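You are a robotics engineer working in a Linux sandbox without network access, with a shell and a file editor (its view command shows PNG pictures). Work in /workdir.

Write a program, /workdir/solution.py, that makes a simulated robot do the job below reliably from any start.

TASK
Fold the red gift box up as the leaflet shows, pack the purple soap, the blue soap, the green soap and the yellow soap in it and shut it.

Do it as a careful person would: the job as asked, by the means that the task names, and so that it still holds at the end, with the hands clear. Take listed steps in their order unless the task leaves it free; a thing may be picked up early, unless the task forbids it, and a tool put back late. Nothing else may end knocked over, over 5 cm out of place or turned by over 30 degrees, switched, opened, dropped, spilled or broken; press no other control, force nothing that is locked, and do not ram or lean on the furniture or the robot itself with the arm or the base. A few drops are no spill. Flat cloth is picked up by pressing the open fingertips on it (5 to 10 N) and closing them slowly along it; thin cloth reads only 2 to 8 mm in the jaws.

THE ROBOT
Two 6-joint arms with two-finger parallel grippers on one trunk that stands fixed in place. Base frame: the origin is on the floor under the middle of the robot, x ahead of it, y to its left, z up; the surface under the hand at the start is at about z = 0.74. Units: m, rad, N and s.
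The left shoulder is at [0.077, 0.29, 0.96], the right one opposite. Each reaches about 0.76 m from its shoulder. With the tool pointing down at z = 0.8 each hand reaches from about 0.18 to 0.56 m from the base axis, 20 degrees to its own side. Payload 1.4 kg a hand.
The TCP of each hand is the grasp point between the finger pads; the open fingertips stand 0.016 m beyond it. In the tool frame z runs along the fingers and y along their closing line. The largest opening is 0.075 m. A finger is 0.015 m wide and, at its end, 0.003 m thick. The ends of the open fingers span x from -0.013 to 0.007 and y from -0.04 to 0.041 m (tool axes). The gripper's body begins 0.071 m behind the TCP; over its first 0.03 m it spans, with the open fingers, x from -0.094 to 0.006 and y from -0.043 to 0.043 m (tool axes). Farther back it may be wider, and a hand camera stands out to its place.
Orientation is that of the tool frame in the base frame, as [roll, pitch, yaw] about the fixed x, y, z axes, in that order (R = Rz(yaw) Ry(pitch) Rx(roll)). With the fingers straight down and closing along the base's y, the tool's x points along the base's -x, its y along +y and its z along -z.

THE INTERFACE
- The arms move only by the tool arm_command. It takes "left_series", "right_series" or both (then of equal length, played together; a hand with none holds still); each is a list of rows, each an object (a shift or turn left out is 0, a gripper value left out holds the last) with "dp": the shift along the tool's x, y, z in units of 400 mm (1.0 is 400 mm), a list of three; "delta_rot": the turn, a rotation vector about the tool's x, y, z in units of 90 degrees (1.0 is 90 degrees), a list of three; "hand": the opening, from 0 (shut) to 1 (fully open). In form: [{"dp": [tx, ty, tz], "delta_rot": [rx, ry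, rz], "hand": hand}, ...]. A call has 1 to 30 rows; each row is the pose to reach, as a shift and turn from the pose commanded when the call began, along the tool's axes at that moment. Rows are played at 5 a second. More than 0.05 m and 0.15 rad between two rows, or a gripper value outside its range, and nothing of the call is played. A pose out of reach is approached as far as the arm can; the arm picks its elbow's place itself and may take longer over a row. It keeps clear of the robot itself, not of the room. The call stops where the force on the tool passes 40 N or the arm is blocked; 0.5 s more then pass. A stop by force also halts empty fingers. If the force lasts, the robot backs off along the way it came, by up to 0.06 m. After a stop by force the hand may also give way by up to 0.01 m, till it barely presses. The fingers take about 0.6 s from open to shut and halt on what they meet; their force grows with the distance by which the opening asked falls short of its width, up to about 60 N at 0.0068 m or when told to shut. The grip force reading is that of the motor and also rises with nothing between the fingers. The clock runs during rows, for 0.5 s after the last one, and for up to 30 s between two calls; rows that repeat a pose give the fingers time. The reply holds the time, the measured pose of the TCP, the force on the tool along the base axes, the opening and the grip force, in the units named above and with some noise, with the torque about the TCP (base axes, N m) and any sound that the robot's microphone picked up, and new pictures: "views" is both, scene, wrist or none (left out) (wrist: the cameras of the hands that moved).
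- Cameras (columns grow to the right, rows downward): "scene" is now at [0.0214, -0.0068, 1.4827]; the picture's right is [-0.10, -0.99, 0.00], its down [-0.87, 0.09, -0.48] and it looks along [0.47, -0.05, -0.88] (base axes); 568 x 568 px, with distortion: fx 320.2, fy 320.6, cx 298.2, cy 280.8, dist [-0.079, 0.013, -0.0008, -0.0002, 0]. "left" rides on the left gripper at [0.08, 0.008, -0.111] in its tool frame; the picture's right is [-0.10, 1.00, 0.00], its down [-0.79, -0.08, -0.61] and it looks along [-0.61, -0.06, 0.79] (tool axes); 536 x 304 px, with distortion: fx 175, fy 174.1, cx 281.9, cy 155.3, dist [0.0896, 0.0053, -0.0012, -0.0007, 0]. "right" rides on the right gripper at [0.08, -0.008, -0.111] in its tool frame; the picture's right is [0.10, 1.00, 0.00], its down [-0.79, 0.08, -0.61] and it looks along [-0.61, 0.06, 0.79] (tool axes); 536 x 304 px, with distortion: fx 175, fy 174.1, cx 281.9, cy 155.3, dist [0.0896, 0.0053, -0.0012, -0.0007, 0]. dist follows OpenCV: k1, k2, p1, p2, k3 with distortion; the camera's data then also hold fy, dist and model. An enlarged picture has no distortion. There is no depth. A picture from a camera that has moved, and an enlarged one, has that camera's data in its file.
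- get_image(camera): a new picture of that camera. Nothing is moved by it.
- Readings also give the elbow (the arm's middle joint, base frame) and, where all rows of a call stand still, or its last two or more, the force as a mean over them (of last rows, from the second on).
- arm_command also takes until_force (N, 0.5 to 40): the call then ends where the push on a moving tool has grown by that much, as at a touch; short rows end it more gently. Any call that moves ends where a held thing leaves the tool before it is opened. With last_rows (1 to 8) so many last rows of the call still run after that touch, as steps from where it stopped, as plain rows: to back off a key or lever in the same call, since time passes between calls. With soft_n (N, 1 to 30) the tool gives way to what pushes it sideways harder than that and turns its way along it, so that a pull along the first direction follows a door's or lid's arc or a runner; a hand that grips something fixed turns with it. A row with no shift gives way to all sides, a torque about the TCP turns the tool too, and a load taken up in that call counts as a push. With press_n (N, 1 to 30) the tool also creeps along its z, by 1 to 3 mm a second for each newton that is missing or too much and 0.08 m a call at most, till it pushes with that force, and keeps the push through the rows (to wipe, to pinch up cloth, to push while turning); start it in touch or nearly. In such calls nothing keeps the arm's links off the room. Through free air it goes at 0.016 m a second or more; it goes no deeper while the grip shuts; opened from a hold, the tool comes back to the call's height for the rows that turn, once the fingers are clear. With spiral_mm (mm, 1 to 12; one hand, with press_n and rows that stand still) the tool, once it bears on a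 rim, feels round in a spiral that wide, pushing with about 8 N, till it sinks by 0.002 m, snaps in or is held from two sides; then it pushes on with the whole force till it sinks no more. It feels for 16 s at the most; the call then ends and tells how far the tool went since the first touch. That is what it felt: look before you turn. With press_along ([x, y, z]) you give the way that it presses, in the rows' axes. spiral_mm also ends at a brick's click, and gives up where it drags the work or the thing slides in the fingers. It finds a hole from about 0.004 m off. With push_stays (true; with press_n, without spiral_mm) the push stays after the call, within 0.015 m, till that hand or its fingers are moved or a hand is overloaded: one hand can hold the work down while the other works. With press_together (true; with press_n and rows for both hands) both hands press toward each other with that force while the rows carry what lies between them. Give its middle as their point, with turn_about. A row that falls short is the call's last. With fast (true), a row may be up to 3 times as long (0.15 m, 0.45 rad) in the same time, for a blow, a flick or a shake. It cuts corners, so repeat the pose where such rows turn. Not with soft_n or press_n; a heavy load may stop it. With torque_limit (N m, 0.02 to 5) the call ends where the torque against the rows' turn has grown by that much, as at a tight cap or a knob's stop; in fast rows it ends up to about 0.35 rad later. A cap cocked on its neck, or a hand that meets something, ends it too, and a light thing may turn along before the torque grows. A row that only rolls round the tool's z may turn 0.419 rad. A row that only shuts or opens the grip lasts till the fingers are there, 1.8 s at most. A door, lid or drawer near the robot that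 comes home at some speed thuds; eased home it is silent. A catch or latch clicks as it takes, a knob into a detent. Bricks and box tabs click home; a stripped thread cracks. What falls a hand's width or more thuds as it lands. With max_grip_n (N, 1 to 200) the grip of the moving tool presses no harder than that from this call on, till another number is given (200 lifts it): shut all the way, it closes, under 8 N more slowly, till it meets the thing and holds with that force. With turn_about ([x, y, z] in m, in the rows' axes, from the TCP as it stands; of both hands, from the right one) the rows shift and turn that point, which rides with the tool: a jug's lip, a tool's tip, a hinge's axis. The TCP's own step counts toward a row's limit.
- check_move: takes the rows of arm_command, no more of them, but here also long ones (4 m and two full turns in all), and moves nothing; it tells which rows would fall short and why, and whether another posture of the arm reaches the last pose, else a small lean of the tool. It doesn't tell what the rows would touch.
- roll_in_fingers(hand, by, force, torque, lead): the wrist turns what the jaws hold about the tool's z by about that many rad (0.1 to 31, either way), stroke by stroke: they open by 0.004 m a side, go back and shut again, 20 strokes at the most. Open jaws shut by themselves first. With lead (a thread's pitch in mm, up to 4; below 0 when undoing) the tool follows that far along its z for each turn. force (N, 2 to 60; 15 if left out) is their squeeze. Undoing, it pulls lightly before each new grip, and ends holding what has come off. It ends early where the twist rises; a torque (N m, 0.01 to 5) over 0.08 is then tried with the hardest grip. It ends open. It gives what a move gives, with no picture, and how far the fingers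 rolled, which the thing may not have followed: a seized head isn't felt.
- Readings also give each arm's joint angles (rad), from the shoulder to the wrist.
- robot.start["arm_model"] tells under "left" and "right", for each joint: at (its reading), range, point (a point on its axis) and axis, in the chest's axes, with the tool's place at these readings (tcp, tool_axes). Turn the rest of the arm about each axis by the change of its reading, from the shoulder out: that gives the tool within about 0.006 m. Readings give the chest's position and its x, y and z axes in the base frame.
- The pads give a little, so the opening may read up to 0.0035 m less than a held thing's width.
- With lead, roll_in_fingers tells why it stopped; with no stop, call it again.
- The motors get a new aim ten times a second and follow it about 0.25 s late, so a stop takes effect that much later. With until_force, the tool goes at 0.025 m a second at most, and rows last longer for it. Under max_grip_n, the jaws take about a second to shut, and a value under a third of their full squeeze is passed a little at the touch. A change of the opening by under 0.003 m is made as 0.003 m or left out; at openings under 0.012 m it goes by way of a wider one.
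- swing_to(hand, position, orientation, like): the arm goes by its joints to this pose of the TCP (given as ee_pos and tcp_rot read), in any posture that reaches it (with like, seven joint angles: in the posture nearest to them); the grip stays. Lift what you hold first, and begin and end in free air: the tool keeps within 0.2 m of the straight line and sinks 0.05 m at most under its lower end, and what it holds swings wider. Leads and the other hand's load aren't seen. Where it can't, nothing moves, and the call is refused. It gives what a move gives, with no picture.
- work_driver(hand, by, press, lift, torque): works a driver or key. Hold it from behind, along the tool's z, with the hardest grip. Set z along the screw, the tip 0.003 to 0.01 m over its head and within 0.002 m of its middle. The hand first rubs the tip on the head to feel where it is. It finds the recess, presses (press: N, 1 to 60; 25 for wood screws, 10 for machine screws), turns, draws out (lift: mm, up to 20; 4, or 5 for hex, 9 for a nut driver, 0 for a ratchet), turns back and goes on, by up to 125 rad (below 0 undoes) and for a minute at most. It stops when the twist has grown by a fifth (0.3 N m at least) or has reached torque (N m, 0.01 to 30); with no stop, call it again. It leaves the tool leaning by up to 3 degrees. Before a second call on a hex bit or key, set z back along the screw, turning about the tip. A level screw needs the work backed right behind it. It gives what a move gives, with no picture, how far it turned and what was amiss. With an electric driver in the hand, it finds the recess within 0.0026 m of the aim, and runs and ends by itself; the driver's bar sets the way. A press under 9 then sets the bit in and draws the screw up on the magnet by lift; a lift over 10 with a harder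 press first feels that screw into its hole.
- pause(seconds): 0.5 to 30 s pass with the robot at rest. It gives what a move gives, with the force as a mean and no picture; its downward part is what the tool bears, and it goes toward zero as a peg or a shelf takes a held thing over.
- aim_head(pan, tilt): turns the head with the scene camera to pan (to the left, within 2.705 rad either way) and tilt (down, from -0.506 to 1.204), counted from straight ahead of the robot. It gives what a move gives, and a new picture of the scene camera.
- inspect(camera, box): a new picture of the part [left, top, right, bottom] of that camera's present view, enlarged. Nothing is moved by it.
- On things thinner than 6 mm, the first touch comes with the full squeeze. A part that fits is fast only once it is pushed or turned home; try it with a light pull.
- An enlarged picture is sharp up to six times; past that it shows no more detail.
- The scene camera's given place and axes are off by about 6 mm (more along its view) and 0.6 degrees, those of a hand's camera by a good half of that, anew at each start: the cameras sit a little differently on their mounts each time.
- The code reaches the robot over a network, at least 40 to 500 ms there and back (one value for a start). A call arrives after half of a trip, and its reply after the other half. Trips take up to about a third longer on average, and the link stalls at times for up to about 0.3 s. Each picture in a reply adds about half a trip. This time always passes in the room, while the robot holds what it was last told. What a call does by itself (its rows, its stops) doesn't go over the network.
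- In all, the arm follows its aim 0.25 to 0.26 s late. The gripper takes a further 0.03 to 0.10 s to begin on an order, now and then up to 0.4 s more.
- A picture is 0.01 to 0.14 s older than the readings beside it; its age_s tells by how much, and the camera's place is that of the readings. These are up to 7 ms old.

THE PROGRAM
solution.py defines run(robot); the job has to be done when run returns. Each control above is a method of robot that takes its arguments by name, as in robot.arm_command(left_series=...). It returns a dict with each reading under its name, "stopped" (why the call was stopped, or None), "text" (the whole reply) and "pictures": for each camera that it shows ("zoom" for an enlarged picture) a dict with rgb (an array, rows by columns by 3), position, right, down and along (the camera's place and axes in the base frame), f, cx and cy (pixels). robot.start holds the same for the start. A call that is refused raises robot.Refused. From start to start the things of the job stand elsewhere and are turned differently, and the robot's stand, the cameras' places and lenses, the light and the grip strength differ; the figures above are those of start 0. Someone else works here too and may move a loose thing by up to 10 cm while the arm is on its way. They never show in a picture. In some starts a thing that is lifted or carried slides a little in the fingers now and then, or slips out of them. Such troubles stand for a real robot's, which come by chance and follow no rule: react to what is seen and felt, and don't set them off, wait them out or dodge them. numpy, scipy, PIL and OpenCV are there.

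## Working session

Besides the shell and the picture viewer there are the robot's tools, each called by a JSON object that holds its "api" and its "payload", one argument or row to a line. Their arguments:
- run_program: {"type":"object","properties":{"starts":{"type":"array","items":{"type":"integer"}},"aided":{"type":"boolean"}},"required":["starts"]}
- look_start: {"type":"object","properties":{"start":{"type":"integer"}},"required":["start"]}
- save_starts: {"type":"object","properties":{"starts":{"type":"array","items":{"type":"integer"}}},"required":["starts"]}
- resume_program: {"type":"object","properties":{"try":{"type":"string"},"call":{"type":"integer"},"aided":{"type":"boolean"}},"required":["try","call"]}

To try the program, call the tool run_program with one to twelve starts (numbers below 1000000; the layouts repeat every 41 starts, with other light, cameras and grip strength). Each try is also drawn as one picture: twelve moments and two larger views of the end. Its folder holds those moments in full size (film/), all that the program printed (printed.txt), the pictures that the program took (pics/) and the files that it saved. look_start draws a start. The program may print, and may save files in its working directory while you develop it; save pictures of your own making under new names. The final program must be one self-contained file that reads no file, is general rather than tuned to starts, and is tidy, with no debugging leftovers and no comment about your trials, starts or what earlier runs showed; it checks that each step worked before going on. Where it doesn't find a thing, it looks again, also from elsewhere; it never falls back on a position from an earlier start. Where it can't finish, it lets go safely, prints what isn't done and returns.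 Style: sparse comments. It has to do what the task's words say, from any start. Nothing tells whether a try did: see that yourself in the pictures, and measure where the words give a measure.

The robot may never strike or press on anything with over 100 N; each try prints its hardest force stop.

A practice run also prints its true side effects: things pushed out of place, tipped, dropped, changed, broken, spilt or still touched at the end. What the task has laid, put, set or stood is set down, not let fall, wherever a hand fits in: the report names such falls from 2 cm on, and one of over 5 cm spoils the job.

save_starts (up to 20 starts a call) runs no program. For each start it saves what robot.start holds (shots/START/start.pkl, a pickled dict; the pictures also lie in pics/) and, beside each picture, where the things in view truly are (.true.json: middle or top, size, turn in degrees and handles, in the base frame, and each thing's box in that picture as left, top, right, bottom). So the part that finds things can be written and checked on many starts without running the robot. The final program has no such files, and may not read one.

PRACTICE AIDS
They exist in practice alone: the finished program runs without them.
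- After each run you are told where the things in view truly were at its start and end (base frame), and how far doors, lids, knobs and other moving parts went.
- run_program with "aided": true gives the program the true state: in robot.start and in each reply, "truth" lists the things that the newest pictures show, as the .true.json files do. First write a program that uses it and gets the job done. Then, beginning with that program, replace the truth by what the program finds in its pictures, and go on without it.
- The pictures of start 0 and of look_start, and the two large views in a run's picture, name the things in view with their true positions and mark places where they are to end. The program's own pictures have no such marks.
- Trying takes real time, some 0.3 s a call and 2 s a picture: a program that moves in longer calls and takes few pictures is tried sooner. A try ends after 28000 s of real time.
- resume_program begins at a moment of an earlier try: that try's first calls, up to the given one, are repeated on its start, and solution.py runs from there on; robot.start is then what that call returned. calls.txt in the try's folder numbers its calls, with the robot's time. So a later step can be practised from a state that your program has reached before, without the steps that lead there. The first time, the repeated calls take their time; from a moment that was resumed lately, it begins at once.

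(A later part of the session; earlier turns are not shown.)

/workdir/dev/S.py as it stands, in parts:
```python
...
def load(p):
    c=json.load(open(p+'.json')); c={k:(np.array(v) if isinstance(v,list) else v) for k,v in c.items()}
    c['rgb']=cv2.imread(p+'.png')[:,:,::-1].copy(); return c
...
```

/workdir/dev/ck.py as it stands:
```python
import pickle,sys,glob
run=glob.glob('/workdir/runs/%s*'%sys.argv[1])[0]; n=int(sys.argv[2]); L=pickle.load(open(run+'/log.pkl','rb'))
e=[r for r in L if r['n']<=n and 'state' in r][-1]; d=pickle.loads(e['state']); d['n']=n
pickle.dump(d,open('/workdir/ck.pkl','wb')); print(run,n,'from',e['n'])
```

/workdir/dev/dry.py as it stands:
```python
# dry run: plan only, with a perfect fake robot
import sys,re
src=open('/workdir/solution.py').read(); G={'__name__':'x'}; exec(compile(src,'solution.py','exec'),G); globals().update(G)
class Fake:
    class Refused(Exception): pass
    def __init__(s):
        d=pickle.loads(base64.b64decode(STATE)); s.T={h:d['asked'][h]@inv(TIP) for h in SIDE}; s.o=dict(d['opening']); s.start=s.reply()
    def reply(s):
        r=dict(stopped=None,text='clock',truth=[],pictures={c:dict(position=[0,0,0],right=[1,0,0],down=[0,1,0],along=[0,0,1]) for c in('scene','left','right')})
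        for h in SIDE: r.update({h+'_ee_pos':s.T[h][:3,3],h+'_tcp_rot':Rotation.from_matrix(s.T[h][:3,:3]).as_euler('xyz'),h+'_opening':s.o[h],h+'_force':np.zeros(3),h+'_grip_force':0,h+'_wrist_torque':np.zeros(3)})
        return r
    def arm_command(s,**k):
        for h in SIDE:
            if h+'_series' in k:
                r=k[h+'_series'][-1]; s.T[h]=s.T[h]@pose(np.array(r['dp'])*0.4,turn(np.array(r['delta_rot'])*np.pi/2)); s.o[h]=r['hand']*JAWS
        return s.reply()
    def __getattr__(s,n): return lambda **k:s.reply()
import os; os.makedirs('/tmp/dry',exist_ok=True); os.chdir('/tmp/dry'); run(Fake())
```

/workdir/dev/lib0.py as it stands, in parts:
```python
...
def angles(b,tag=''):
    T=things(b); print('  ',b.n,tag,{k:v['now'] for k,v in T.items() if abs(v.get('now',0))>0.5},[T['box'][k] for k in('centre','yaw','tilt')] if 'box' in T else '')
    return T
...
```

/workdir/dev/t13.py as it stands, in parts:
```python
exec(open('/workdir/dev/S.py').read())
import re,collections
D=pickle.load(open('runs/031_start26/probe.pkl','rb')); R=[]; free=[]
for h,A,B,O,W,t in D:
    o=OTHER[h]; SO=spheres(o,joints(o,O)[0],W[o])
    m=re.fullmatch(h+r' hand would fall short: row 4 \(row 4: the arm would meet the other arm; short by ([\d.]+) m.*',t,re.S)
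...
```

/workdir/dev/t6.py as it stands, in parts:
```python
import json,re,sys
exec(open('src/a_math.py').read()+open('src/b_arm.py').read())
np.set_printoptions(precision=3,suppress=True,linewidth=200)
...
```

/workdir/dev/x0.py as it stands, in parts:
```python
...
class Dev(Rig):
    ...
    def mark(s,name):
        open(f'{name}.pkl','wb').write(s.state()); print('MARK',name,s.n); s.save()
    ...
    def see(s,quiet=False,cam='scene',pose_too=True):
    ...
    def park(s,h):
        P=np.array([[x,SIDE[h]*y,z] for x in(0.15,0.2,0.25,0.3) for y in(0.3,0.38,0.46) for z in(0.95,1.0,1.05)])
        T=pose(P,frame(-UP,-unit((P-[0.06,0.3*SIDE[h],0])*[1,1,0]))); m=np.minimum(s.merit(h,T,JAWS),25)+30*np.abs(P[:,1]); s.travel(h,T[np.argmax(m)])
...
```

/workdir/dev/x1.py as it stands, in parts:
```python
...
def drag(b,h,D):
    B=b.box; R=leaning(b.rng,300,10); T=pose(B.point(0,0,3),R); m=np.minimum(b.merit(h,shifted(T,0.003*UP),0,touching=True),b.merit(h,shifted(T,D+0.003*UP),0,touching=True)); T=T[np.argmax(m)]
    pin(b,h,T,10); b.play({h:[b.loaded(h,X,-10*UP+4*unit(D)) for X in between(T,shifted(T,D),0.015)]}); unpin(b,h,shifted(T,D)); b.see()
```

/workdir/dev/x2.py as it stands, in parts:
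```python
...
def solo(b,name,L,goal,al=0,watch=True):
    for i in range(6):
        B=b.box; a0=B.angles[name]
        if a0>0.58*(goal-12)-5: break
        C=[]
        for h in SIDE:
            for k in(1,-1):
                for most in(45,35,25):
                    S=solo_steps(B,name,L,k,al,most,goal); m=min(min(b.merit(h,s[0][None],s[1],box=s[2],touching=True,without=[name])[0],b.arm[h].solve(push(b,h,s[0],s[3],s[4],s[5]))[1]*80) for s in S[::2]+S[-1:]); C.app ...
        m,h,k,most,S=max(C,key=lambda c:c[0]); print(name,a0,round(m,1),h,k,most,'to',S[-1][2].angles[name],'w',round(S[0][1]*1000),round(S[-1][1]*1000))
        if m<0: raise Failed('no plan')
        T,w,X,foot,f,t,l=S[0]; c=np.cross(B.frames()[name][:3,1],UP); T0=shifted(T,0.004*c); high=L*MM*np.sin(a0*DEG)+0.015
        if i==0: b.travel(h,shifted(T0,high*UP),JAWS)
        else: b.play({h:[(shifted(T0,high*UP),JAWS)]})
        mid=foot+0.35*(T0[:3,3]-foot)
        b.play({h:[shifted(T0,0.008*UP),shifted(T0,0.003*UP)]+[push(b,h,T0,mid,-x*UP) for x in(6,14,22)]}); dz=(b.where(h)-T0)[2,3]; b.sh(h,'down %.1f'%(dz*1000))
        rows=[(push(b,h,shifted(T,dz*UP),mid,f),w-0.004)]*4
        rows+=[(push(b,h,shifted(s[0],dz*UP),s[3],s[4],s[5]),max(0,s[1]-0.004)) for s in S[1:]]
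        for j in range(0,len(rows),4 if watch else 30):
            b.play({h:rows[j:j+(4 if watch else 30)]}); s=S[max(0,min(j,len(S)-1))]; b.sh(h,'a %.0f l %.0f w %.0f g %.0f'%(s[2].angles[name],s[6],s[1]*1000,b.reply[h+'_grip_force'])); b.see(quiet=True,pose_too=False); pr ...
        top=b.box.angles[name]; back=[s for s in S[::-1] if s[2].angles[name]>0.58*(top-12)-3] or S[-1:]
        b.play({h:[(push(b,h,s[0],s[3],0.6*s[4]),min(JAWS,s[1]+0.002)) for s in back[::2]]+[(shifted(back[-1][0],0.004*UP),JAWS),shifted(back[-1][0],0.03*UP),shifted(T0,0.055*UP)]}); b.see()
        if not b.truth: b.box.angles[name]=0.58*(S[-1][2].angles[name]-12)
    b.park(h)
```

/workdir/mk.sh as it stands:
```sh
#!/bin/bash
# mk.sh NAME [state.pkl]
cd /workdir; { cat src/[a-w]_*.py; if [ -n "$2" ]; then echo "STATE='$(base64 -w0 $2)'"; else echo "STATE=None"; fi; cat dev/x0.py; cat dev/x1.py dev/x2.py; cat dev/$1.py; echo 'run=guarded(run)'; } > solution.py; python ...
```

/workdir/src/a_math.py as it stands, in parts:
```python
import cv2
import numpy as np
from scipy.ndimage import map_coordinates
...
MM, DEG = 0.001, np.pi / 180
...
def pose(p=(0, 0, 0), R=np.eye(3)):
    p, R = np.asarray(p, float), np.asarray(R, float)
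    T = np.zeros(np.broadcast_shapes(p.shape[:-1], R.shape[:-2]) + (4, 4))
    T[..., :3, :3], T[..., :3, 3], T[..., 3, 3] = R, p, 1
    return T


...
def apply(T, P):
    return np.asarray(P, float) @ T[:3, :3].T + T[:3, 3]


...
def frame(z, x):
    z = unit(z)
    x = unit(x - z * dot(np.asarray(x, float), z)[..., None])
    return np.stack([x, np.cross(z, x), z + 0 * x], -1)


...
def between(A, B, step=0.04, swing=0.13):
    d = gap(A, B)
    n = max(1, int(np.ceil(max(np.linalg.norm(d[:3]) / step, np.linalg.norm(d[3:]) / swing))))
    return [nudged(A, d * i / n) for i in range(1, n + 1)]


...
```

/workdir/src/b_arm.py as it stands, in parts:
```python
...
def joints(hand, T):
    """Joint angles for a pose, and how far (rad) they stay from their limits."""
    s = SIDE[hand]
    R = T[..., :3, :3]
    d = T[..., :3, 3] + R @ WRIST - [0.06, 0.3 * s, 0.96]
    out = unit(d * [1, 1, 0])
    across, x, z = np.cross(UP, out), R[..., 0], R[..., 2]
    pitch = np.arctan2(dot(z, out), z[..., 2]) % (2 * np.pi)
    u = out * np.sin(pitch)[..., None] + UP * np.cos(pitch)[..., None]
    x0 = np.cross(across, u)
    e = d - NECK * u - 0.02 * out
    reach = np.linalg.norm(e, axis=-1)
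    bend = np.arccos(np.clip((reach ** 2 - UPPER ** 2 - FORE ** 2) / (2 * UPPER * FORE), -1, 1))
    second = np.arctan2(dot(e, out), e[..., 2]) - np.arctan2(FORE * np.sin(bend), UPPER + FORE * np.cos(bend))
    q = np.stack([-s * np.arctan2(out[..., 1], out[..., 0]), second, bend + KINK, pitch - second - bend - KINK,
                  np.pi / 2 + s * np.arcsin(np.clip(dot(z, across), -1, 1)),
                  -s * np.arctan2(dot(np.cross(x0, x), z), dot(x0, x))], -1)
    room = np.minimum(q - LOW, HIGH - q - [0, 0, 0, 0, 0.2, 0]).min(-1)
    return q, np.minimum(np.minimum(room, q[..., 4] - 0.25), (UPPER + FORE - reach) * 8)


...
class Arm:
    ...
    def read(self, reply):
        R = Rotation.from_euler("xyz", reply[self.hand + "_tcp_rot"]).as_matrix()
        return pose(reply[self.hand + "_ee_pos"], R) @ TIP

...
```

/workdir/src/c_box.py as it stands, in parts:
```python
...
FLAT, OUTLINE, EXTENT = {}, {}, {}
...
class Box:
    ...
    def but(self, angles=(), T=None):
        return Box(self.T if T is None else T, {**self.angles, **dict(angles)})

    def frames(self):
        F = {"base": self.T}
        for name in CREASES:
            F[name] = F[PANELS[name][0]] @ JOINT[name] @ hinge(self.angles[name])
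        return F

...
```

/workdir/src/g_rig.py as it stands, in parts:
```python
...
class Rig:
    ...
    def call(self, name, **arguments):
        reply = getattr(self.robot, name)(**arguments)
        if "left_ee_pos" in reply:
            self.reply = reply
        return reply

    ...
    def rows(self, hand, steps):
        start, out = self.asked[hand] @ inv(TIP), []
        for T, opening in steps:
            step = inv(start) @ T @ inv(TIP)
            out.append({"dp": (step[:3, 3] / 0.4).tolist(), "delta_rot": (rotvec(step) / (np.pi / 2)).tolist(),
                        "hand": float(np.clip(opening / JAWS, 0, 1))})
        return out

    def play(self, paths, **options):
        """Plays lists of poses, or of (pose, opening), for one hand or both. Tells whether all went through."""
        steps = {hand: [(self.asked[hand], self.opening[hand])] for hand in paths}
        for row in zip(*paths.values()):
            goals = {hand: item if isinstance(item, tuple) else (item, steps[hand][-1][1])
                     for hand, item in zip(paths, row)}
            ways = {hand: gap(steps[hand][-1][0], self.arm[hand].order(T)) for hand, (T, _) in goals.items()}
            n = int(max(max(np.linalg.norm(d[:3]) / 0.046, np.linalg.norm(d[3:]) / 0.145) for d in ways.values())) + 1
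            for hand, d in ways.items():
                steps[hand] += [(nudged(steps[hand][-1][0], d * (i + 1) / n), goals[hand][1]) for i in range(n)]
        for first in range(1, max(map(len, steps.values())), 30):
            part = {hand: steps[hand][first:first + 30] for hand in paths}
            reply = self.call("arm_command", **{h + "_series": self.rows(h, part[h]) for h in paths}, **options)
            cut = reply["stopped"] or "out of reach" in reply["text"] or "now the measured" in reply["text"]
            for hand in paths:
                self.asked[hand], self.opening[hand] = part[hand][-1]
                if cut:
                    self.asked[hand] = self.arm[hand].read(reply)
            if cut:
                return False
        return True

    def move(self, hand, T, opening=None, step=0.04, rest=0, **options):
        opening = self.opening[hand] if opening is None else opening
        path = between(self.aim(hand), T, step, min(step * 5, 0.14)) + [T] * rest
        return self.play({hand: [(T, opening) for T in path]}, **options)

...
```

View /workdir/runs/047_start26/film.png

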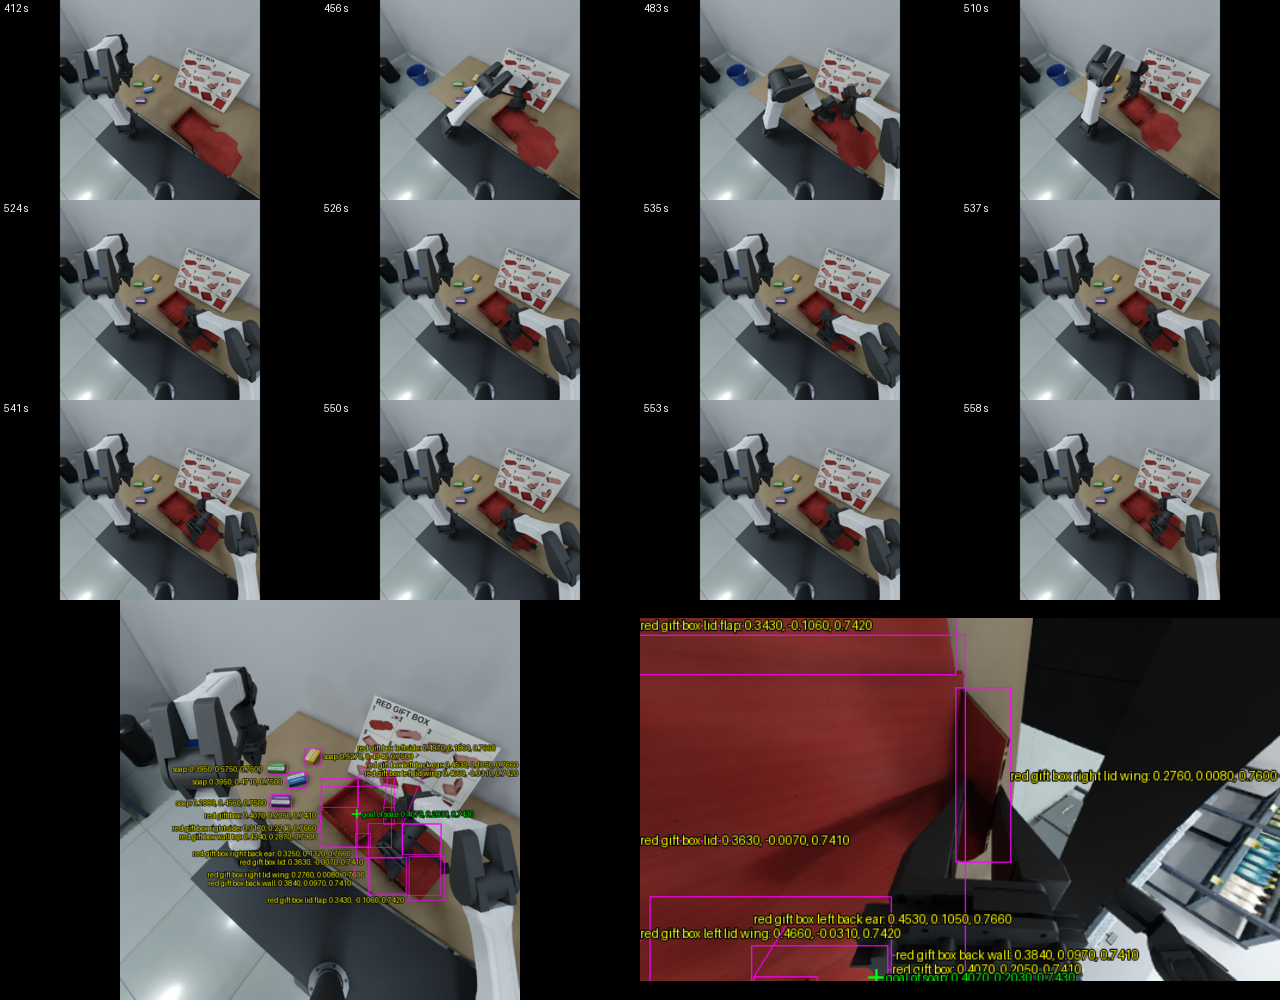

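```bash
cd /workdir; python - <<'E'
import re
s=open('src/g_rig.py').read()
old=s[s.index("        for first in range(1, max(map(len, steps.values())), 30):"):s.index("    def move(self")]
new='''        first, tries = 1, 0
        while first < max(map(len, steps.values())):
            part = {hand: steps[hand][first:first + 30] for hand in paths}
            leads = {hand: between(self.asked[hand], part[hand][0][0], 0.047, 0.147) for hand in paths}
            extra = max(map(len, leads.values())) - 1
            for hand in paths:
                lead = [leads[hand][min(i, len(leads[hand]) - 1)] for i in range(extra)]
                part[hand] = ([(T, part[hand][0][1]) for T in lead] + part[hand])[:30]
            reply = self.call("arm_command", **{h + "_series": self.rows(h, part[h]) for h in paths}, **options)
            cut = reply["stopped"] or "out of reach" in reply["text"] or "now the measured" in reply["text"]
            for hand in paths:
                self.asked[hand], self.opening[hand] = part[hand][-1]
                if cut:
                    self.asked[hand] = self.arm[hand].read(reply)
            slip = re.search(r"row (\\d+) [^\\n]*held thing left", reply["text"])
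            if slip and tries < 4:
                first, tries = first + max(0, int(slip[1]) - 1 - extra), tries + 1
            elif cut:
                return False
            else:
                first += 30 - extra
        return True

'''
s=s.replace(old,new); open('src/g_rig.py','w').write(s)
s=open('src/a_math.py').read(); s=s.replace("import cv2\n","import re\n\nimport cv2\n",1); open('src/a_math.py','w').write(s)
E
cat >> dev/x2.py <<'E'

def solo_steps(B,name,L,k,along,most,goal,P=22,room=67):
    a0=B.angles[name]; F0=B.but({name:0}).frames()[name]; o,ax,u=F0[:3,0],F0[:3,1],F0[:3,2]; S=[]
    def edge(a): a=a*DEG; return np.array([L*np.cos(a)+1.5*np.sin(a),L*np.sin(a)-1.5*np.cos(a)-1.5])
    D=min(room-edge(a0)[0],L+5); d=edge(a0)[1]; foot=apply(F0,[-D*MM,along*MM,1.5*MM]); l=0; stuck=True
    if a0<4: goal=26
    A=[a0+x for x in(0,3,7,12,18,25) if a0+x<=goal]+list(np.arange(goal,a0+30,-10)[::-1])
    for a in A:
        v=edge(a)+[D,0]; want=(np.arctan2(v[1],v[0])-np.arcsin(np.clip(d/np.hypot(*v),0,1)))/DEG
        if stuck and a-want>58: stuck=False
        if stuck and want>most: break
        l=want if stuck else min(most,max(l,min(want,a-60)))
        if not stuck and a>90+l+5 and D<L: break
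        c=o*np.cos(l*DEG)+u*np.sin(l*DEG); z=o*np.sin(l*DEG)-u*np.cos(l*DEG); X=B.but({name:a}); F=X.frames()[name]
        if a<90+l: w=v@[np.cos(l*DEG),np.sin(l*DEG)]; p=apply(F,[L*MM,along*MM,-1.5*MM])
        else: w=((F[:3,3]-foot)@F[:3,2]/MM-1.5)/(c@F[:3,2]); p=foot+c*w*MM
        M=np.interp(a,[120,145,165],[0.28,0.45,0.7])
        r=np.linalg.norm(np.cross(p-F[:3,3],ax)); f=M/r*min(1,(a-a0)/14)*(F[:3,2]-np.interp(a,[115,140,160,170],[0,0.5,0.3,0.15])*F[:3,0])-np.interp(a,[40,80,110],[11,2,0])*F[:3,0]
        net=-u*np.interp(a,[120,165],[P,30])
        T=pose(foot+c*w*MM/2+u*3*MM*max(0,np.sin(l*DEG)),frame(z,k*ax)); S.append((T,w*MM,X,foot,net,np.cross(p-foot,f),l))
    return S
E
sed -i 's/for j in range(0,len(rows),4 if watch else 30):/for j in range(0,len(rows),4 if watch else 30):/' dev/x2.py
cat > dev/p11.py <<'E'
def run(robot):
    b=Dev(robot); b.park('left')
    for n in('wing+','wing-','flap'): solo(b,n,38.8 if n=='flap' else 40,172,0 if n=='flap' else 14*np.sign(FLAT[n][1,1])); b.mark(n)
E
python dev/ck.py 046 254; ./mk.sh p11 ck.pkl; python dev/dry.py 2>&1 | grep -v '^ \|^[0-9]'
```

```text
/workdir/runs/046_start26 254 from 254
wing+ 0.0 8.2 right 1 45 to 25.0 w 67 65
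wing+ 7.539999999999999 8.2 right 1 45 to 72.0 w 67 55
wing+ 34.8 8.2 right 1 45 to 122.0 w 67 30
wing+ 63.8 8.2 right 1 45 to 172.0 w 64 26
MARK wing+ 304
wing- 0.0 8.2 left 1 45 to 25.0 w 67 65
wing- 7.539999999999999 8.2 left 1 45 to 72.0 w 67 55
wing- 34.8 8.2 left 1 45 to 122.0 w 67 30
wing- 63.8 8.2 left 1 45 to 172.0 w 64 26
MARK wing- 353
flap 0.0 8.2 left -1 45 to 25.0 w 67 65
flap 7.539999999999999 8.2 left -1 45 to 82.0 w 67 51
flap 40.599999999999994 8.2 left -1 45 to 112.0 w 67 36
flap 57.99999999999999 8.2 left -1 45 to 172.0 w 66 21
MARK flap 402
```

{"api": "resume_program", "payload": {
  "try": "046_start26",
  "call": 254,
  "aided": true
}}

```text
start 26: the program ran to its end; ended at 610 s after 65 calls; force stops 1, the hardest at 44 N; side effects: none; picture: runs/048_start26/film.png
truly, at the start (base frame, m): red gift box middle [0.345, 0.168, 0.741], turned 169.0 degrees; soap middle [0.288, 0.456, 0.75], turned -57.0 degrees; red gift box inside top [0.345, 0.166, 0.743], turned 169.0 degrees; soap middle [0.395, 0.471, 0.75], turned 144.0 degrees; soap middle [0.395, 0.575, 0.75], turned -58.0 degrees; soap middle [0.527, 0.494, 0.75], turned -169.0 degrees; red gift box back wall middle [0.325, 0.059, 0.741], turned to -0.0 degrees (shut 90.0, open 0.0); red gift box lid middle [0.305, -0.045, 0.741], turned to 0.0 degrees (shut 90.0, open 0.0); red gift box right back ear middle [0.211, 0.081, 0.741], turned to 0.0 degrees (shut 90.0, open 0.0); red gift box right lid wing middle [0.201, -0.028, 0.741], turned to 0.0 degrees (shut 90.0, open 0.0); red gift box left lid wing middle [0.408, -0.068, 0.741], turned to 0.0 degrees (shut 90.0, open 0.0); red gift box lid flap middle [0.286, -0.144, 0.741], turned to 0.0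 degrees (shut 90.0, open 0.0); red gift box right side middle [0.231, 0.189, 0.741], turned to 0.0 degrees (shut 90.0, open 0.0); red gift box left back ear middle [0.438, 0.038, 0.741], turned to 0.0 degrees (shut 90.0, open 0.0); red gift box left side middle [0.459, 0.146, 0.741], turned to 0.0 degrees (shut 90.0, open 0.0); red gift box front wall middle [0.366, 0.276, 0.741], turned to -0.0 degrees (shut 90.0, open 0.0)
truly, at the end (base frame, m): red gift box middle [0.405, 0.211, 0.742], turned 173.0 degrees; soap middle [0.288, 0.456, 0.75], turned -57.0 degrees; red gift box inside top [0.405, 0.209, 0.743], turned 173.0 degrees; soap middle [0.395, 0.471, 0.75], turned 144.0 degrees; soap middle [0.395, 0.575, 0.75], turned -58.0 degrees; soap middle [0.527, 0.494, 0.75], turned -169.0 degrees; red gift box left lid wing middle [0.484, -0.02, 0.742], turned to 0.7 degrees (shut 90.0, open 0.0); red gift box lid middle [0.379, -0.004, 0.741], turned to 0.2 degrees (shut 90.0, open 0.0); red gift box left back ear middle [0.459, 0.115, 0.766], turned to 77.6 degrees (shut 90.0, open 0.0); red gift box lid flap middle [0.367, -0.104, 0.742], turned to 0.5 degrees (shut 90.0, open 0.0); red gift box back wall middle [0.392, 0.101, 0.742], turned to -0.3 degrees (shut 90.0, open 0.0); red gift box right lid wing middle [0.294, 0.003, 0.76], turned to 94.9 degrees (shut 90.0, open 0.0); red gift box right back ear middle [0.33, 0.131, 0.766], turned to 80.4 degrees (shut 90.0, open 0.0); gift box leaflet middle [0.64, 0.125, 0.875], turned -90.0 degrees; red gift box left side middle [0.496, 0.2, 0.766], turned to 88.9 degrees (shut 90.0, open 0.0); red gift box right front ear middle [0.353, 0.301, 0.766], turned to 89.6 degrees (shut 90.0, open 0.0)
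truly, parts that move: red gift box back wall turns from 90 (shut) to 0 (open) degrees: -0 at the start, -0.3 to -0 on the way, -0.3 at the end; red gift box lid turns from 90 (shut) to 0 (open) degrees: 0 at the start, 0 to 0.2 on the way, 0.2 at the end; red gift box right back ear turns from 90 (shut) to 0 (open) degrees: 0 at the start, 0 to 80.5 on the way, 80.4 at the end; red gift box right lid wing turns from 90 (shut) to 0 (open) degrees: 0 at the start, 0 to 172 on the way, 94.9 at the end; red gift box left lid wing turns from 90 (shut) to 0 (open) degrees: 0 at the start, 0 to 0.7 on the way, 0.7 at the end; red gift box lid flap turns from 90 (shut) to 0 (open) degrees: 0 at the start, 0 to 0.5 on the way, 0.5 at the end; red gift box right side turns from 90 (shut) to 0 (open) degrees: 0 at the start, 0 to 89.8 on the way, 89.7 at the end; red gift box left back ear turns from 90 (shut) to 0 (open) degrees: 0 at the start, 0 to 77.8 on the way, 77.6 at the end
169.0, 0] 
wing+ 27.7 7.8 right 1 35 to 122.0 w 67 28
277 down -2.1 r [ 96.1 229.3   0.8] e [-8.  4. 11.] [ 2.  3. -0.] F [ 1. -2. 22.] o 74.8
278 a 28 l -0 w 67 g 13 r [ 93.4 229.6   0.1] e [-5.  5. 12.] [ 2.  2. -0.] F [ 3. -1. 26.] o 65.3
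        29.4
280 a 46 l 10 w 63 g 1 r [ 91.4 229.3   5.8] e [-1.  7. 13.] [ 2.  1. -1.] F [ 1. -0. 23.] o 59.3
        48.5
282 a 82 l 28 w 51 g 0 r [ 83.8 228.9  11.7] e [24. 14. 22.] [ 4. -6. -3.] F [ 3.  1. 19.] o 47.3
        76.0
284 a 122 l 35 w 28 g 14 r [ 77.8 228.3  13.3] e [41. 17. 38.] [  6. -11.  -4.] F [ 6.  1. 23.] o 26.9
        73.7
       287 be+ 80 wing+ 39 be- 78 [[0.399, 0.214, 0.742], 172.0, 0] 
wing+ 39.4 8.2 right 1 45 to 112.0 w 67 35
289 down -2.6 r [ 92.1 229.8   0.4] e [-9.  4. 11.] [ 2.  3. -0.] F [ 1. -2. 22.] o 75.0
290 a 39 l -0 w 67 g 3 r [ 86.8 231.2  -0.9] e [-9.  6. 13.] [2. 3. 0.] F [ 3. -0. 26.] o 63.6
        43.2
292 a 57 l 8 w 62 g 0 r [ 83.5 230.9   3.7] e [-6.  8. 13.] [ 3.  2. -0.] F [ 1. -0. 22.] o 57.6
        62.1
294 a 92 l 22 w 47 g 0 r [ 74.4 230.7   7.8] e [14. 14. 19.] [ 3. -3. -2.] F [ 1.  2. 22.] o 42.3
        95.0
296 a 112 l 27 w 35 g 0 r [ 68.5 230.5   6.7] e [22. 16. 24.] [ 4. -5. -2.] F [ 2.  2. 20.] o 31.5
        113.0
       299 be+ 80 wing+ 59 be- 78 [[0.399, 0.213, 0.742], 172.0, 0] 
wing+ 58.8 8.2 right 1 45 to 172.0 w 67 22
301 down -3.1 r [ 81.6 230.2  -0.1] e [-10.   5.  11.] [ 2.  3. -0.] F [-0. -2. 24.] o 75.0
302 a 59 l 0 w 67 g 0 r [ 76.4 230.9  -1. ] e [-10.   6.  13.] [2. 3. 0.] F [ 3. -0. 26.] o 62.7
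        62.2
304 a 77 l 5 w 59 g 0 r [ 72.8 231.5   1.8] e [-9.  7. 13.] [2. 3. 0.] F [ 0. -1. 24.] o 55.3
        79.6
306 a 112 l 8 w 44 g 14 r [ 64.8 230.9   2.4] e [ 6. 10. 15.] [ 3. -1. -0.] F [ 3. -3. 26.] o 42.7
        113.9
308 a 152 l 8 w 36 g 2 r [ 58.4 231.1   0.9] e [27. 17. 18.] [ 4. -6. -1.] F [ 7.  0. 29.] o 32.8
        159.5
310 a 172 l 8 w 22 g 3 r [ 56.3 232.1  -0.8] e [18. 16. 20.] [ 4. -4. -1.] F [ 2. -0. 31.] o 18.9
        172.0
       313 be+ 80 wing+ 95 be- 78 [[0.402, 0.212, 0.742], 173.0, 0] 
MARK wing+ 314
wing- 0.5 3.4 right -1 45 to 25.5 w 67 65
316 down 1.7 r [-100.8  227.4    3.4] e [ 2.  6. 24.] [ 1.  0. -0.] F [ 1. -0. 27.] o 75.0
317 a 0 l -2 w 67 g 0 r [-90.8 233.9  -7.5] e [ 7. 13. 11.] [ 4. -1.  0.] F [-2. -1. 12.] o 63.1
        0.7
  ! 319 stopped in row 4 (right hand): the force on the tool passed its limit at 44 N (the readings are from after the stop); the commanded pose is now the measured one
FAILED cut
```

```bash
cd /workdir; python - <<'E'
import pickle,numpy as np
np.set_printoptions(precision=3,suppress=True,linewidth=200)
L=pickle.load(open('runs/048_start26/log.pkl','rb'))
for r in L:
    if r['n']>=314 and r['name']=='arm_command': print(r['n'],np.array(r['right_joint angles']),r['right_force'],r['right_opening'],r['right_grip_force'],r['right_ee_pos'],r['text'][:150].replace('\n','|'))
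E
head -30 runs/048_start26/printed.txt
```

```text
314 [-0.808 -0.056  0.     1.937  1.286  1.58   0.024] [0.6, 0.1, -0.6] 0.075 0.1 [0.2027, -0.4498, 0.9667] clock: 598.0|left_ee_pos: [0.2525, 0.4642, 0.9693]|left_tcp_rot: [-3.086, 0.036, -2.395]|left_force: [0.5, 0.8, 0.6]|left_wrist_torque: [0.04, -0.01, 
315 [ 0.632  1.419  0.     0.314  1.457  1.553 -0.831] [-0.3, -0.2, 1.1] 0.075 0.1 [0.4739, -0.0341, 0.7801] clock: 603.9|left_ee_pos: [0.2525, 0.4642, 0.9693]|left_tcp_rot: [-3.086, 0.036, -2.395]|left_force: [0.0, 0.9, 0.3]|left_wrist_torque: [-0.06, -0.02,
316 [ 0.635  1.48   0.     0.255  1.44   1.557 -0.833] [-1.3, 0.3, 26.5] 0.075 0.1 [0.4778, -0.0296, 0.7634] clock: 605.9|left_ee_pos: [0.2525, 0.4642, 0.9693]|left_tcp_rot: [-3.086, 0.036, -2.395]|left_force: [-0.6, 0.3, 0.5]|left_wrist_torque: [0.01, -0.03,
317 [ 0.641  1.475  0.     0.316  1.435  1.56  -0.833] [2.0, 0.8, 12.3] 0.0631 0.0 [0.4678, -0.0345, 0.7529] clock: 607.6|left_ee_pos: [0.2525, 0.4642, 0.9693]|left_tcp_rot: [-3.086, 0.036, -2.395]|left_force: [-0.3, -0.1, -0.1]|left_mean force: [0.46, 0.09, 
319 [ 0.679  1.103  0.     0.941  0.908  1.696 -0.798] [-5.7, -4.7, 1.8] 0.0631 0.2 [0.4932, -0.0168, 0.7837] clock: 610.2|left_ee_pos: [0.2527, 0.4641, 0.9693]|left_tcp_rot: [-3.086, 0.036, -2.395]|left_force: [-1.5, -0.8, -1.0]|left_wrist_torque: [-0.01, 0.0
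wing+ 0.0 8.2 right 1 45 to 25.0 w 67 65
257 down -1.8 r [101.6 229.3  -0.3] e [-9.  4. 11.] [1. 3. 0.] F [-2. -0. 23.] o 74.5
258 a 0 l -3 w 67 g 9 r [ 98.2 230.3  -0.9] e [-7.  5. 13.] [2. 3. 0.] F [ 2. -1. 27.] o 65.3
        0.3
260 a 18 l 8 w 66 g 11 r [ 97.1 229.9   5.4] e [-4.  7. 12.] [ 2.  2. -1.] F [ 1.  0. 23.] o 64.1
        18.2
262 a 25 l 12 w 65 g 12 r [ 95.7 229.9   7.8] e [ 1.  8. 13.] [ 2.  0. -1.] F [ 1. -2. 24.] o 63.2
        25.3
       265 be+ 80 wing+ 8 be- 78 [[0.386, 0.21, 0.742], 168.0, 0] 
wing+ 8.2 7.8 right 1 35 to 62.0 w 67 58
267 down -1.6 r [ 99.1 230.4   1.1] e [-8.  5. 11.] [ 2.  3. -0.] F [ 2. -2. 22.] o 75.0
268 a 8 l 0 w 67 g 14 r [ 94.7 231.    0.3] e [-7.  6. 12.] [2. 2. 0.] F [ 4. -0. 25.] o 65.3
        11.2
270 a 26 l 11 w 65 g 8 r [ 93.3 230.4   6.3] e [-3.  8. 12.] [ 3.  2. -1.] F [ 1. -0. 23.] o 63.4
        29.5
272 a 62 l 32 w 58 g 0 r [ 85.6 230.1  14.8] e [24. 16. 25.] [ 5. -6. -3.] F [ 3.  2. 18.] o 53.6
        58.8
       275 be+ 80 wing+ 28 be- 78 [[0.386, 0.21, 0.742], 169.0, 0] 
wing+ 27.7 7.8 right 1 35 to 122.0 w 67 28
277 down -2.1 r [ 96.1 229.3   0.8] e [-8.  4. 11.] [ 2.  3. -0.] F [ 1. -2. 22.] o 74.8
278 a 28 l -0 w 67 g 13 r [ 93.4 229.6   0.1] e [-5.  5. 12.] [ 2.  2. -0.] F [ 3. -1. 26.] o 65.3
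        29.4
280 a 46 l 10 w 63 g 1 r [ 91.4 229.3   5.8] e [-1.  7. 13.] [ 2.  1. -1.] F [ 1. -0. 23.] o 59.3
        48.5
282 a 82 l 28 w 51 g 0 r [ 83.8 228.9  11.7] e [24. 14. 22.] [ 4. -6. -3.] F [ 3.  1. 19.] o 47.3
        76.0
284 a 122 l 35 w 28 g 14 r [ 77.8 228.3  13.3] e [41. 17. 38.] [  6. -11.  -4.] F [ 6.  1. 23.] o 26.9
        73.7
       287 be+ 80 wing+ 39 be- 78 [[0.399, 0.214, 0.742], 172.0, 0] 
wing+ 39.4 8.2 right 1 45 to 112.0 w 67 35
```

View /workdir/runs/048_start26/film.png

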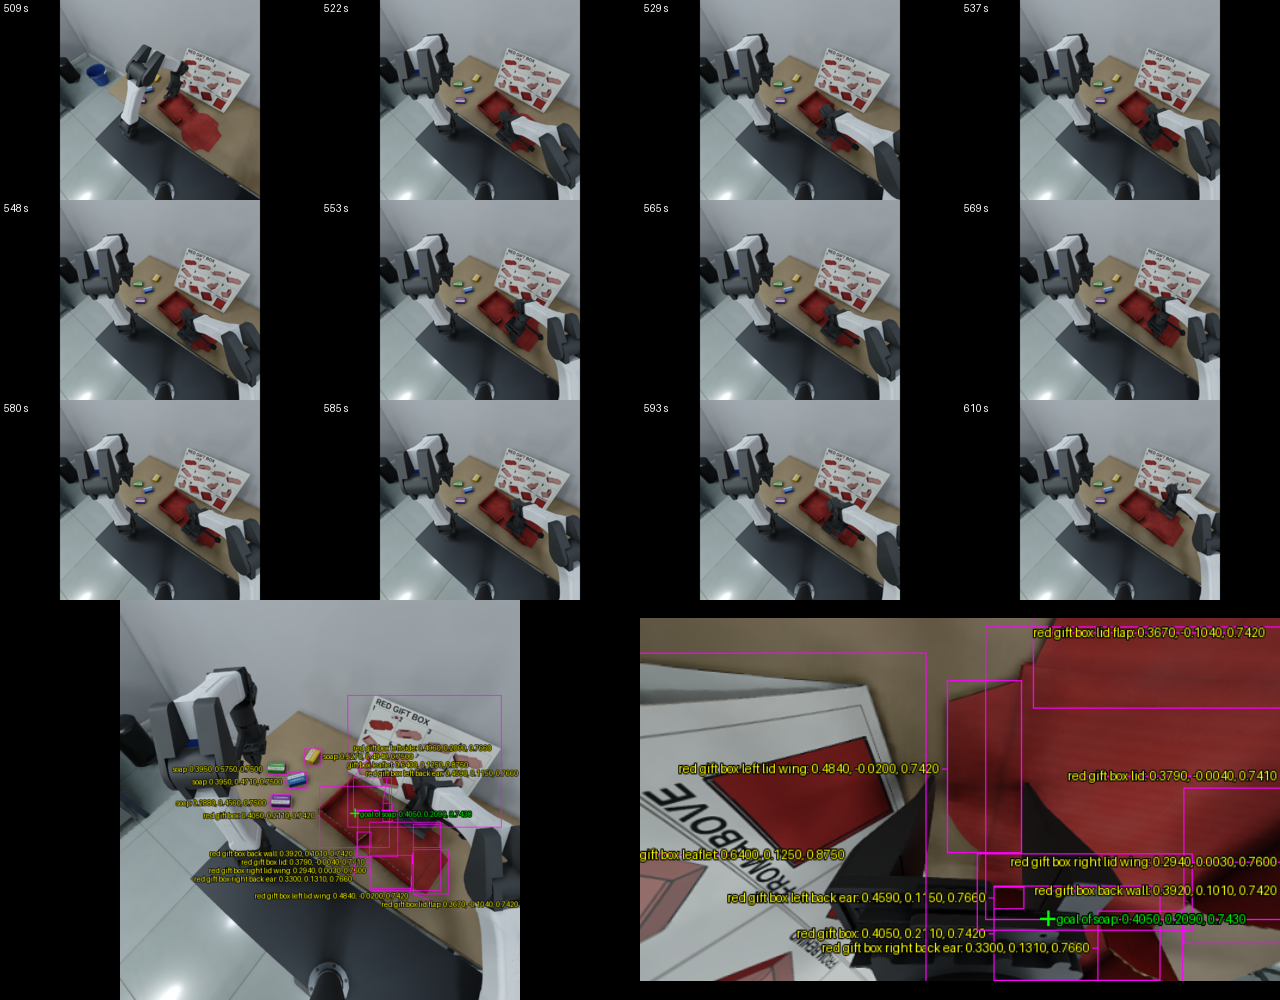

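```bash
cd /workdir; sed -i 's/(UPPER + FORE - reach) \* 8)/(UPPER + FORE - 0.007 - reach) * 8)/' src/b_arm.py
cat >> dev/x2.py <<'E'

def solo_steps(B,name,L,k,along,most,goal,P=22,room=67):
    a0=B.angles[name]; F0=B.but({name:0}).frames()[name]; o,ax,u=F0[:3,0],F0[:3,1],F0[:3,2]; S=[]
    def edge(a): a=a*DEG; return np.array([L*np.cos(a)+1.5*np.sin(a),L*np.sin(a)-1.5*np.cos(a)-1.5])
    D=min(room-edge(a0)[0],L+6); foot=apply(F0,[-D*MM,along*MM,1.5*MM])
    def stuck(a,a1,l1):
        v,v1=edge(a)+[D,0],edge(a1)+[D,0]; d=np.hypot(*v1)*np.sin(np.arctan2(v1[1],v1[0])-l1*DEG)
        return (np.arctan2(v[1],v[0])-np.arcsin(np.clip(d/np.hypot(*v),0,1)))/DEG
    K=[(a,stuck(a,a0,0)) for a in [a0+x for x in(0,3,7,12,18,25,35,45,52,58)] if a<=(26 if a0<4 else max(a0,66))]
    K=[x for x in K if x[1]<=most]; a1,l1=K[-1]
    if a0>=18:
        if l1>8: K+=[(a1+1,l1*0.6),(a1+2,l1*0.3),(a1+3,3)]; a1,l1=K[-1]
        top=goal if D>L+2 else min(goal,180-np.arccos(min(1,(D-2)/L))/DEG)
        for a in np.arange(top,a1+4,-10)[::-1]: K.append((a,min(12,max(K[-1][1],stuck(min(a,100),a1,l1)))))
    for a,l in K:
        v=edge(a)+[D,0]
        c=o*np.cos(l*DEG)+u*np.sin(l*DEG); z=o*np.sin(l*DEG)-u*np.cos(l*DEG); X=B.but({name:a}); F=X.frames()[name]
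        if a<90+l: w=v@[np.cos(l*DEG),np.sin(l*DEG)]; p=apply(F,[L*MM,along*MM,-1.5*MM])
        else: w=((F[:3,3]-foot)@F[:3,2]/MM-1.5)/(c@F[:3,2]); p=foot+c*w*MM
        M=np.interp(a,[120,145,165],[0.28,0.45,0.7])
        r=max(0.025,np.linalg.norm(np.cross(p-F[:3,3],ax))); f=M/r*min(1,(a-a0)/14)*(F[:3,2]-np.interp(a,[115,140,160,170],[0,0.5,0.3,0.15])*F[:3,0])-np.interp(a,[40,80,110],[11,2,0])*F[:3,0]
        net=-u*np.interp(a,[120,165],[P,28])
        T=pose(foot+c*w*MM/2+u*3*MM*max(0,np.sin(l*DEG)),frame(z,k*ax)); S.append((T,w*MM,X,foot,net,np.cross(p-foot,f),l))
    return S
E
cat > dev/p11.py <<'E'
def run(robot):
    b=Dev(robot); b.see(); drag(b,'left',np.array([-0.05,0,0])); b.park('left')
    for n in('wing-','flap'): solo(b,n,38.8 if n=='flap' else 40,172,0 if n=='flap' else 14*np.sign(FLAT[n][1,1])); b.mark(n)
E
python dev/ck.py 048 314; ./mk.sh p11 ck.pkl; python dev/dry.py 2>&1 | grep -v '^ \|^[0-9]'
```

```text
/workdir/runs/048_start26 314 from 314
wing- 0.5 -1.1 right -1 45 to 25.5 w 67 65
FAILED no plan
```

{"api": "resume_program", "payload": {
  "try": "048_start26",
  "call": 314,
  "aided": true
}}

```text
start 26: the program ran to its end; ended at 619 s after 10 calls; force stops 1, the hardest at 40 N; side effects: gift box lid is still touched; picture: runs/049_start26/film.png
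truly, at the start (base frame, m): red gift box middle [0.345, 0.168, 0.741], turned 169.0 degrees; soap middle [0.288, 0.456, 0.75], turned -57.0 degrees; red gift box inside top [0.345, 0.166, 0.743], turned 169.0 degrees; soap middle [0.395, 0.471, 0.75], turned 144.0 degrees; soap middle [0.395, 0.575, 0.75], turned -58.0 degrees; soap middle [0.527, 0.494, 0.75], turned -169.0 degrees; red gift box back wall middle [0.325, 0.059, 0.741], turned to -0.0 degrees (shut 90.0, open 0.0); red gift box lid middle [0.305, -0.045, 0.741], turned to 0.0 degrees (shut 90.0, open 0.0); red gift box right back ear middle [0.211, 0.081, 0.741], turned to 0.0 degrees (shut 90.0, open 0.0); red gift box right lid wing middle [0.201, -0.028, 0.741], turned to 0.0 degrees (shut 90.0, open 0.0); red gift box left lid wing middle [0.408, -0.068, 0.741], turned to 0.0 degrees (shut 90.0, open 0.0); red gift box lid flap middle [0.286, -0.144, 0.741], turned to 0.0 degrees (shut 90.0, open 0.0); red gift box right side middle [0.231, 0.189, 0.741], turned to 0.0 degrees (shut 90.0, open 0.0); red gift box left back ear middle [0.438, 0.038, 0.741], turned to 0.0 degrees (shut 90.0, open 0.0); red gift box left side middle [0.459, 0.146, 0.741], turned to 0.0 degrees (shut 90.0, open 0.0); red gift box front wall middle [0.366, 0.276, 0.741], turned to -0.0 degrees (shut 90.0, open 0.0)
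truly, at the end (base frame, m): red gift box middle [0.354, 0.215, 0.742], turned 175.0 degrees; soap middle [0.288, 0.456, 0.75], turned -57.0 degrees; red gift box inside top [0.354, 0.213, 0.743], turned 175.0 degrees; soap middle [0.395, 0.471, 0.75], turned 144.0 degrees; soap middle [0.395, 0.575, 0.75], turned -58.0 degrees; soap middle [0.527, 0.494, 0.75], turned -169.0 degrees; red gift box left lid wing middle [0.44, -0.013, 0.742], turned to 1.1 degrees (shut 90.0, open 0.0); red gift box lid middle [0.335, -0.001, 0.741], turned to 0.1 degrees (shut 90.0, open 0.0); red gift box lid flap middle [0.326, -0.101, 0.742], turned to 0.4 degrees (shut 90.0, open 0.0); red gift box left back ear middle [0.412, 0.12, 0.766], turned to 77.6 degrees (shut 90.0, open 0.0); red gift box back wall middle [0.344, 0.104, 0.742], turned to -0.1 degrees (shut 90.0, open 0.0); red gift box right lid wing middle [0.25, 0.004, 0.76], turned to 94.8 degrees (shut 90.0, open 0.0); red gift box right back ear middle [0.282, 0.133, 0.766], turned to 80.4 degrees (shut 90.0, open 0.0); red gift box left side middle [0.446, 0.207, 0.766], turned to 88.9 degrees (shut 90.0, open 0.0); gift box leaflet middle [0.64, 0.125, 0.875], turned -90.0 degrees; red gift box right side middle [0.263, 0.223, 0.766], turned to 89.7 degrees (shut 90.0, open 0.0)
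truly, parts that move: red gift box back wall turns from 90 (shut) to 0 (open) degrees: -0 at the start, -0.2 to -0 on the way, -0.1 at the end; red gift box lid turns from 90 (shut) to 0 (open) degrees: 0 at the start, 0 to 0.1 on the way, 0.1 at the end; red gift box right back ear turns from 90 (shut) to 0 (open) degrees: 0 at the start, 0 to 80.5 on the way, 80.4 at the end; red gift box right lid wing turns from 90 (shut) to 0 (open) degrees: 0 at the start, 0 to 172 on the way, 94.8 at the end; red gift box left lid wing turns from 90 (shut) to 0 (open) degrees: 0 at the start, 0 to 1.1 on the way, 1.1 at the end; red gift box lid flap turns from 90 (shut) to 0 (open) degrees: 0 at the start, 0 to 0.4 on the way, 0.4 at the end; red gift box right side turns from 90 (shut) to 0 (open) degrees: 0 at the start, 0 to 89.8 on the way, 89.7 at the end; red gift box left back ear turns from 90 (shut) to 0 (open) degrees: 0 at the start, 0 to 77.8 on the way, 77.6 at the end
       315 be+ 80 wing+ 95 be- 78 [[0.402, 0.212, 0.742], 173.0, 0] 
317 pin l [-2.9  0.2  0.6] e [ 1. -1.  3.] [ 0. -0. -0.] F [-3.  1.  7.] o 0.0
       320 be+ 80 wing+ 95 be- 78 [[0.355, 0.213, 0.741], 175.0, 0] 
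wing- 0.5 8.2 left 1 45 to 25.5 w 67 65
323 down -5.0 l [-97.8 231.8  -3.3] e [ 5. -7. 16.] [-2. -1.  1.] F [-0.  3. 21.] o 74.8
  ! 324 stopped in row 1 (left hand): the force on the tool passed its limit at 40 N (the readings are from after the stop); the commanded pose is now the measured one
FAILED cut
```

```bash
cd /workdir; python - <<'E'
import pickle,numpy as np
np.set_printoptions(precision=3,suppress=True,linewidth=200)
L=pickle.load(open('runs/049_start26/log.pkl','rb'))
for r in L:
    if r['n']>=321 and r['name']=='arm_command': print(r['n'],np.array(r['left_joint angles']),r['left_force'],r['left_opening'],r['left_grip_force'],r['left_ee_pos'])
E
cat > dev/p11.py <<'E'
def run(robot):
    b=Dev(robot); b.see(); drag(b,'left',np.array([0.0,-0.11,0])); b.park('left')
    for n in('wing-','flap'): solo(b,n,38.8 if n=='flap' else 40,172,0 if n=='flap' else 14*np.sign(FLAT[n][1,1])); b.mark(n)
E
sed -i 's/C.append((min(m,6)+most\/20,h,k,most,S))/C.append((min(m,6)+most\/20+min(b.arm[h].solve(S[0][0])[0][2],1.2),h,k,most,S))/; s/dz=(b.where(h)-T0)\[2,3\]; b.sh(h,.down/dz=(b.where(h)-T0)[2,3]+0.002; b.sh(h,\x27down/' dev/x2.py
python dev/ck.py 049 320; ./mk.sh p11 ck.pkl; grep -c "+0.002; b.sh" solution.py
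```

```text
321 [-0.749  0.063  0.     1.81   1.236  1.518 -0.005] [2.6, 2.8, 1.1] 0.0 40.1 [0.2506, 0.4656, 0.9665]
322 [ 0.766  1.206  0.     0.757  1.169  1.491 -0.84 ] [-6.7, 4.9, 1.3] 0.075 0.1 [0.4254, -0.0241, 0.7727]
323 [ 0.764  1.236  0.     0.777  1.121  1.487 -0.843] [-0.1, -2.8, 21.0] 0.0748 0.2 [0.4258, -0.0254, 0.7531]
324 [ 0.766  1.232  0.     0.771  1.134  1.489 -0.841] [3.1, -3.9, 4.7] 0.0631 1.3 [0.425, -0.0244, 0.7566]
/workdir/runs/049_start26 320 from 320
1
```

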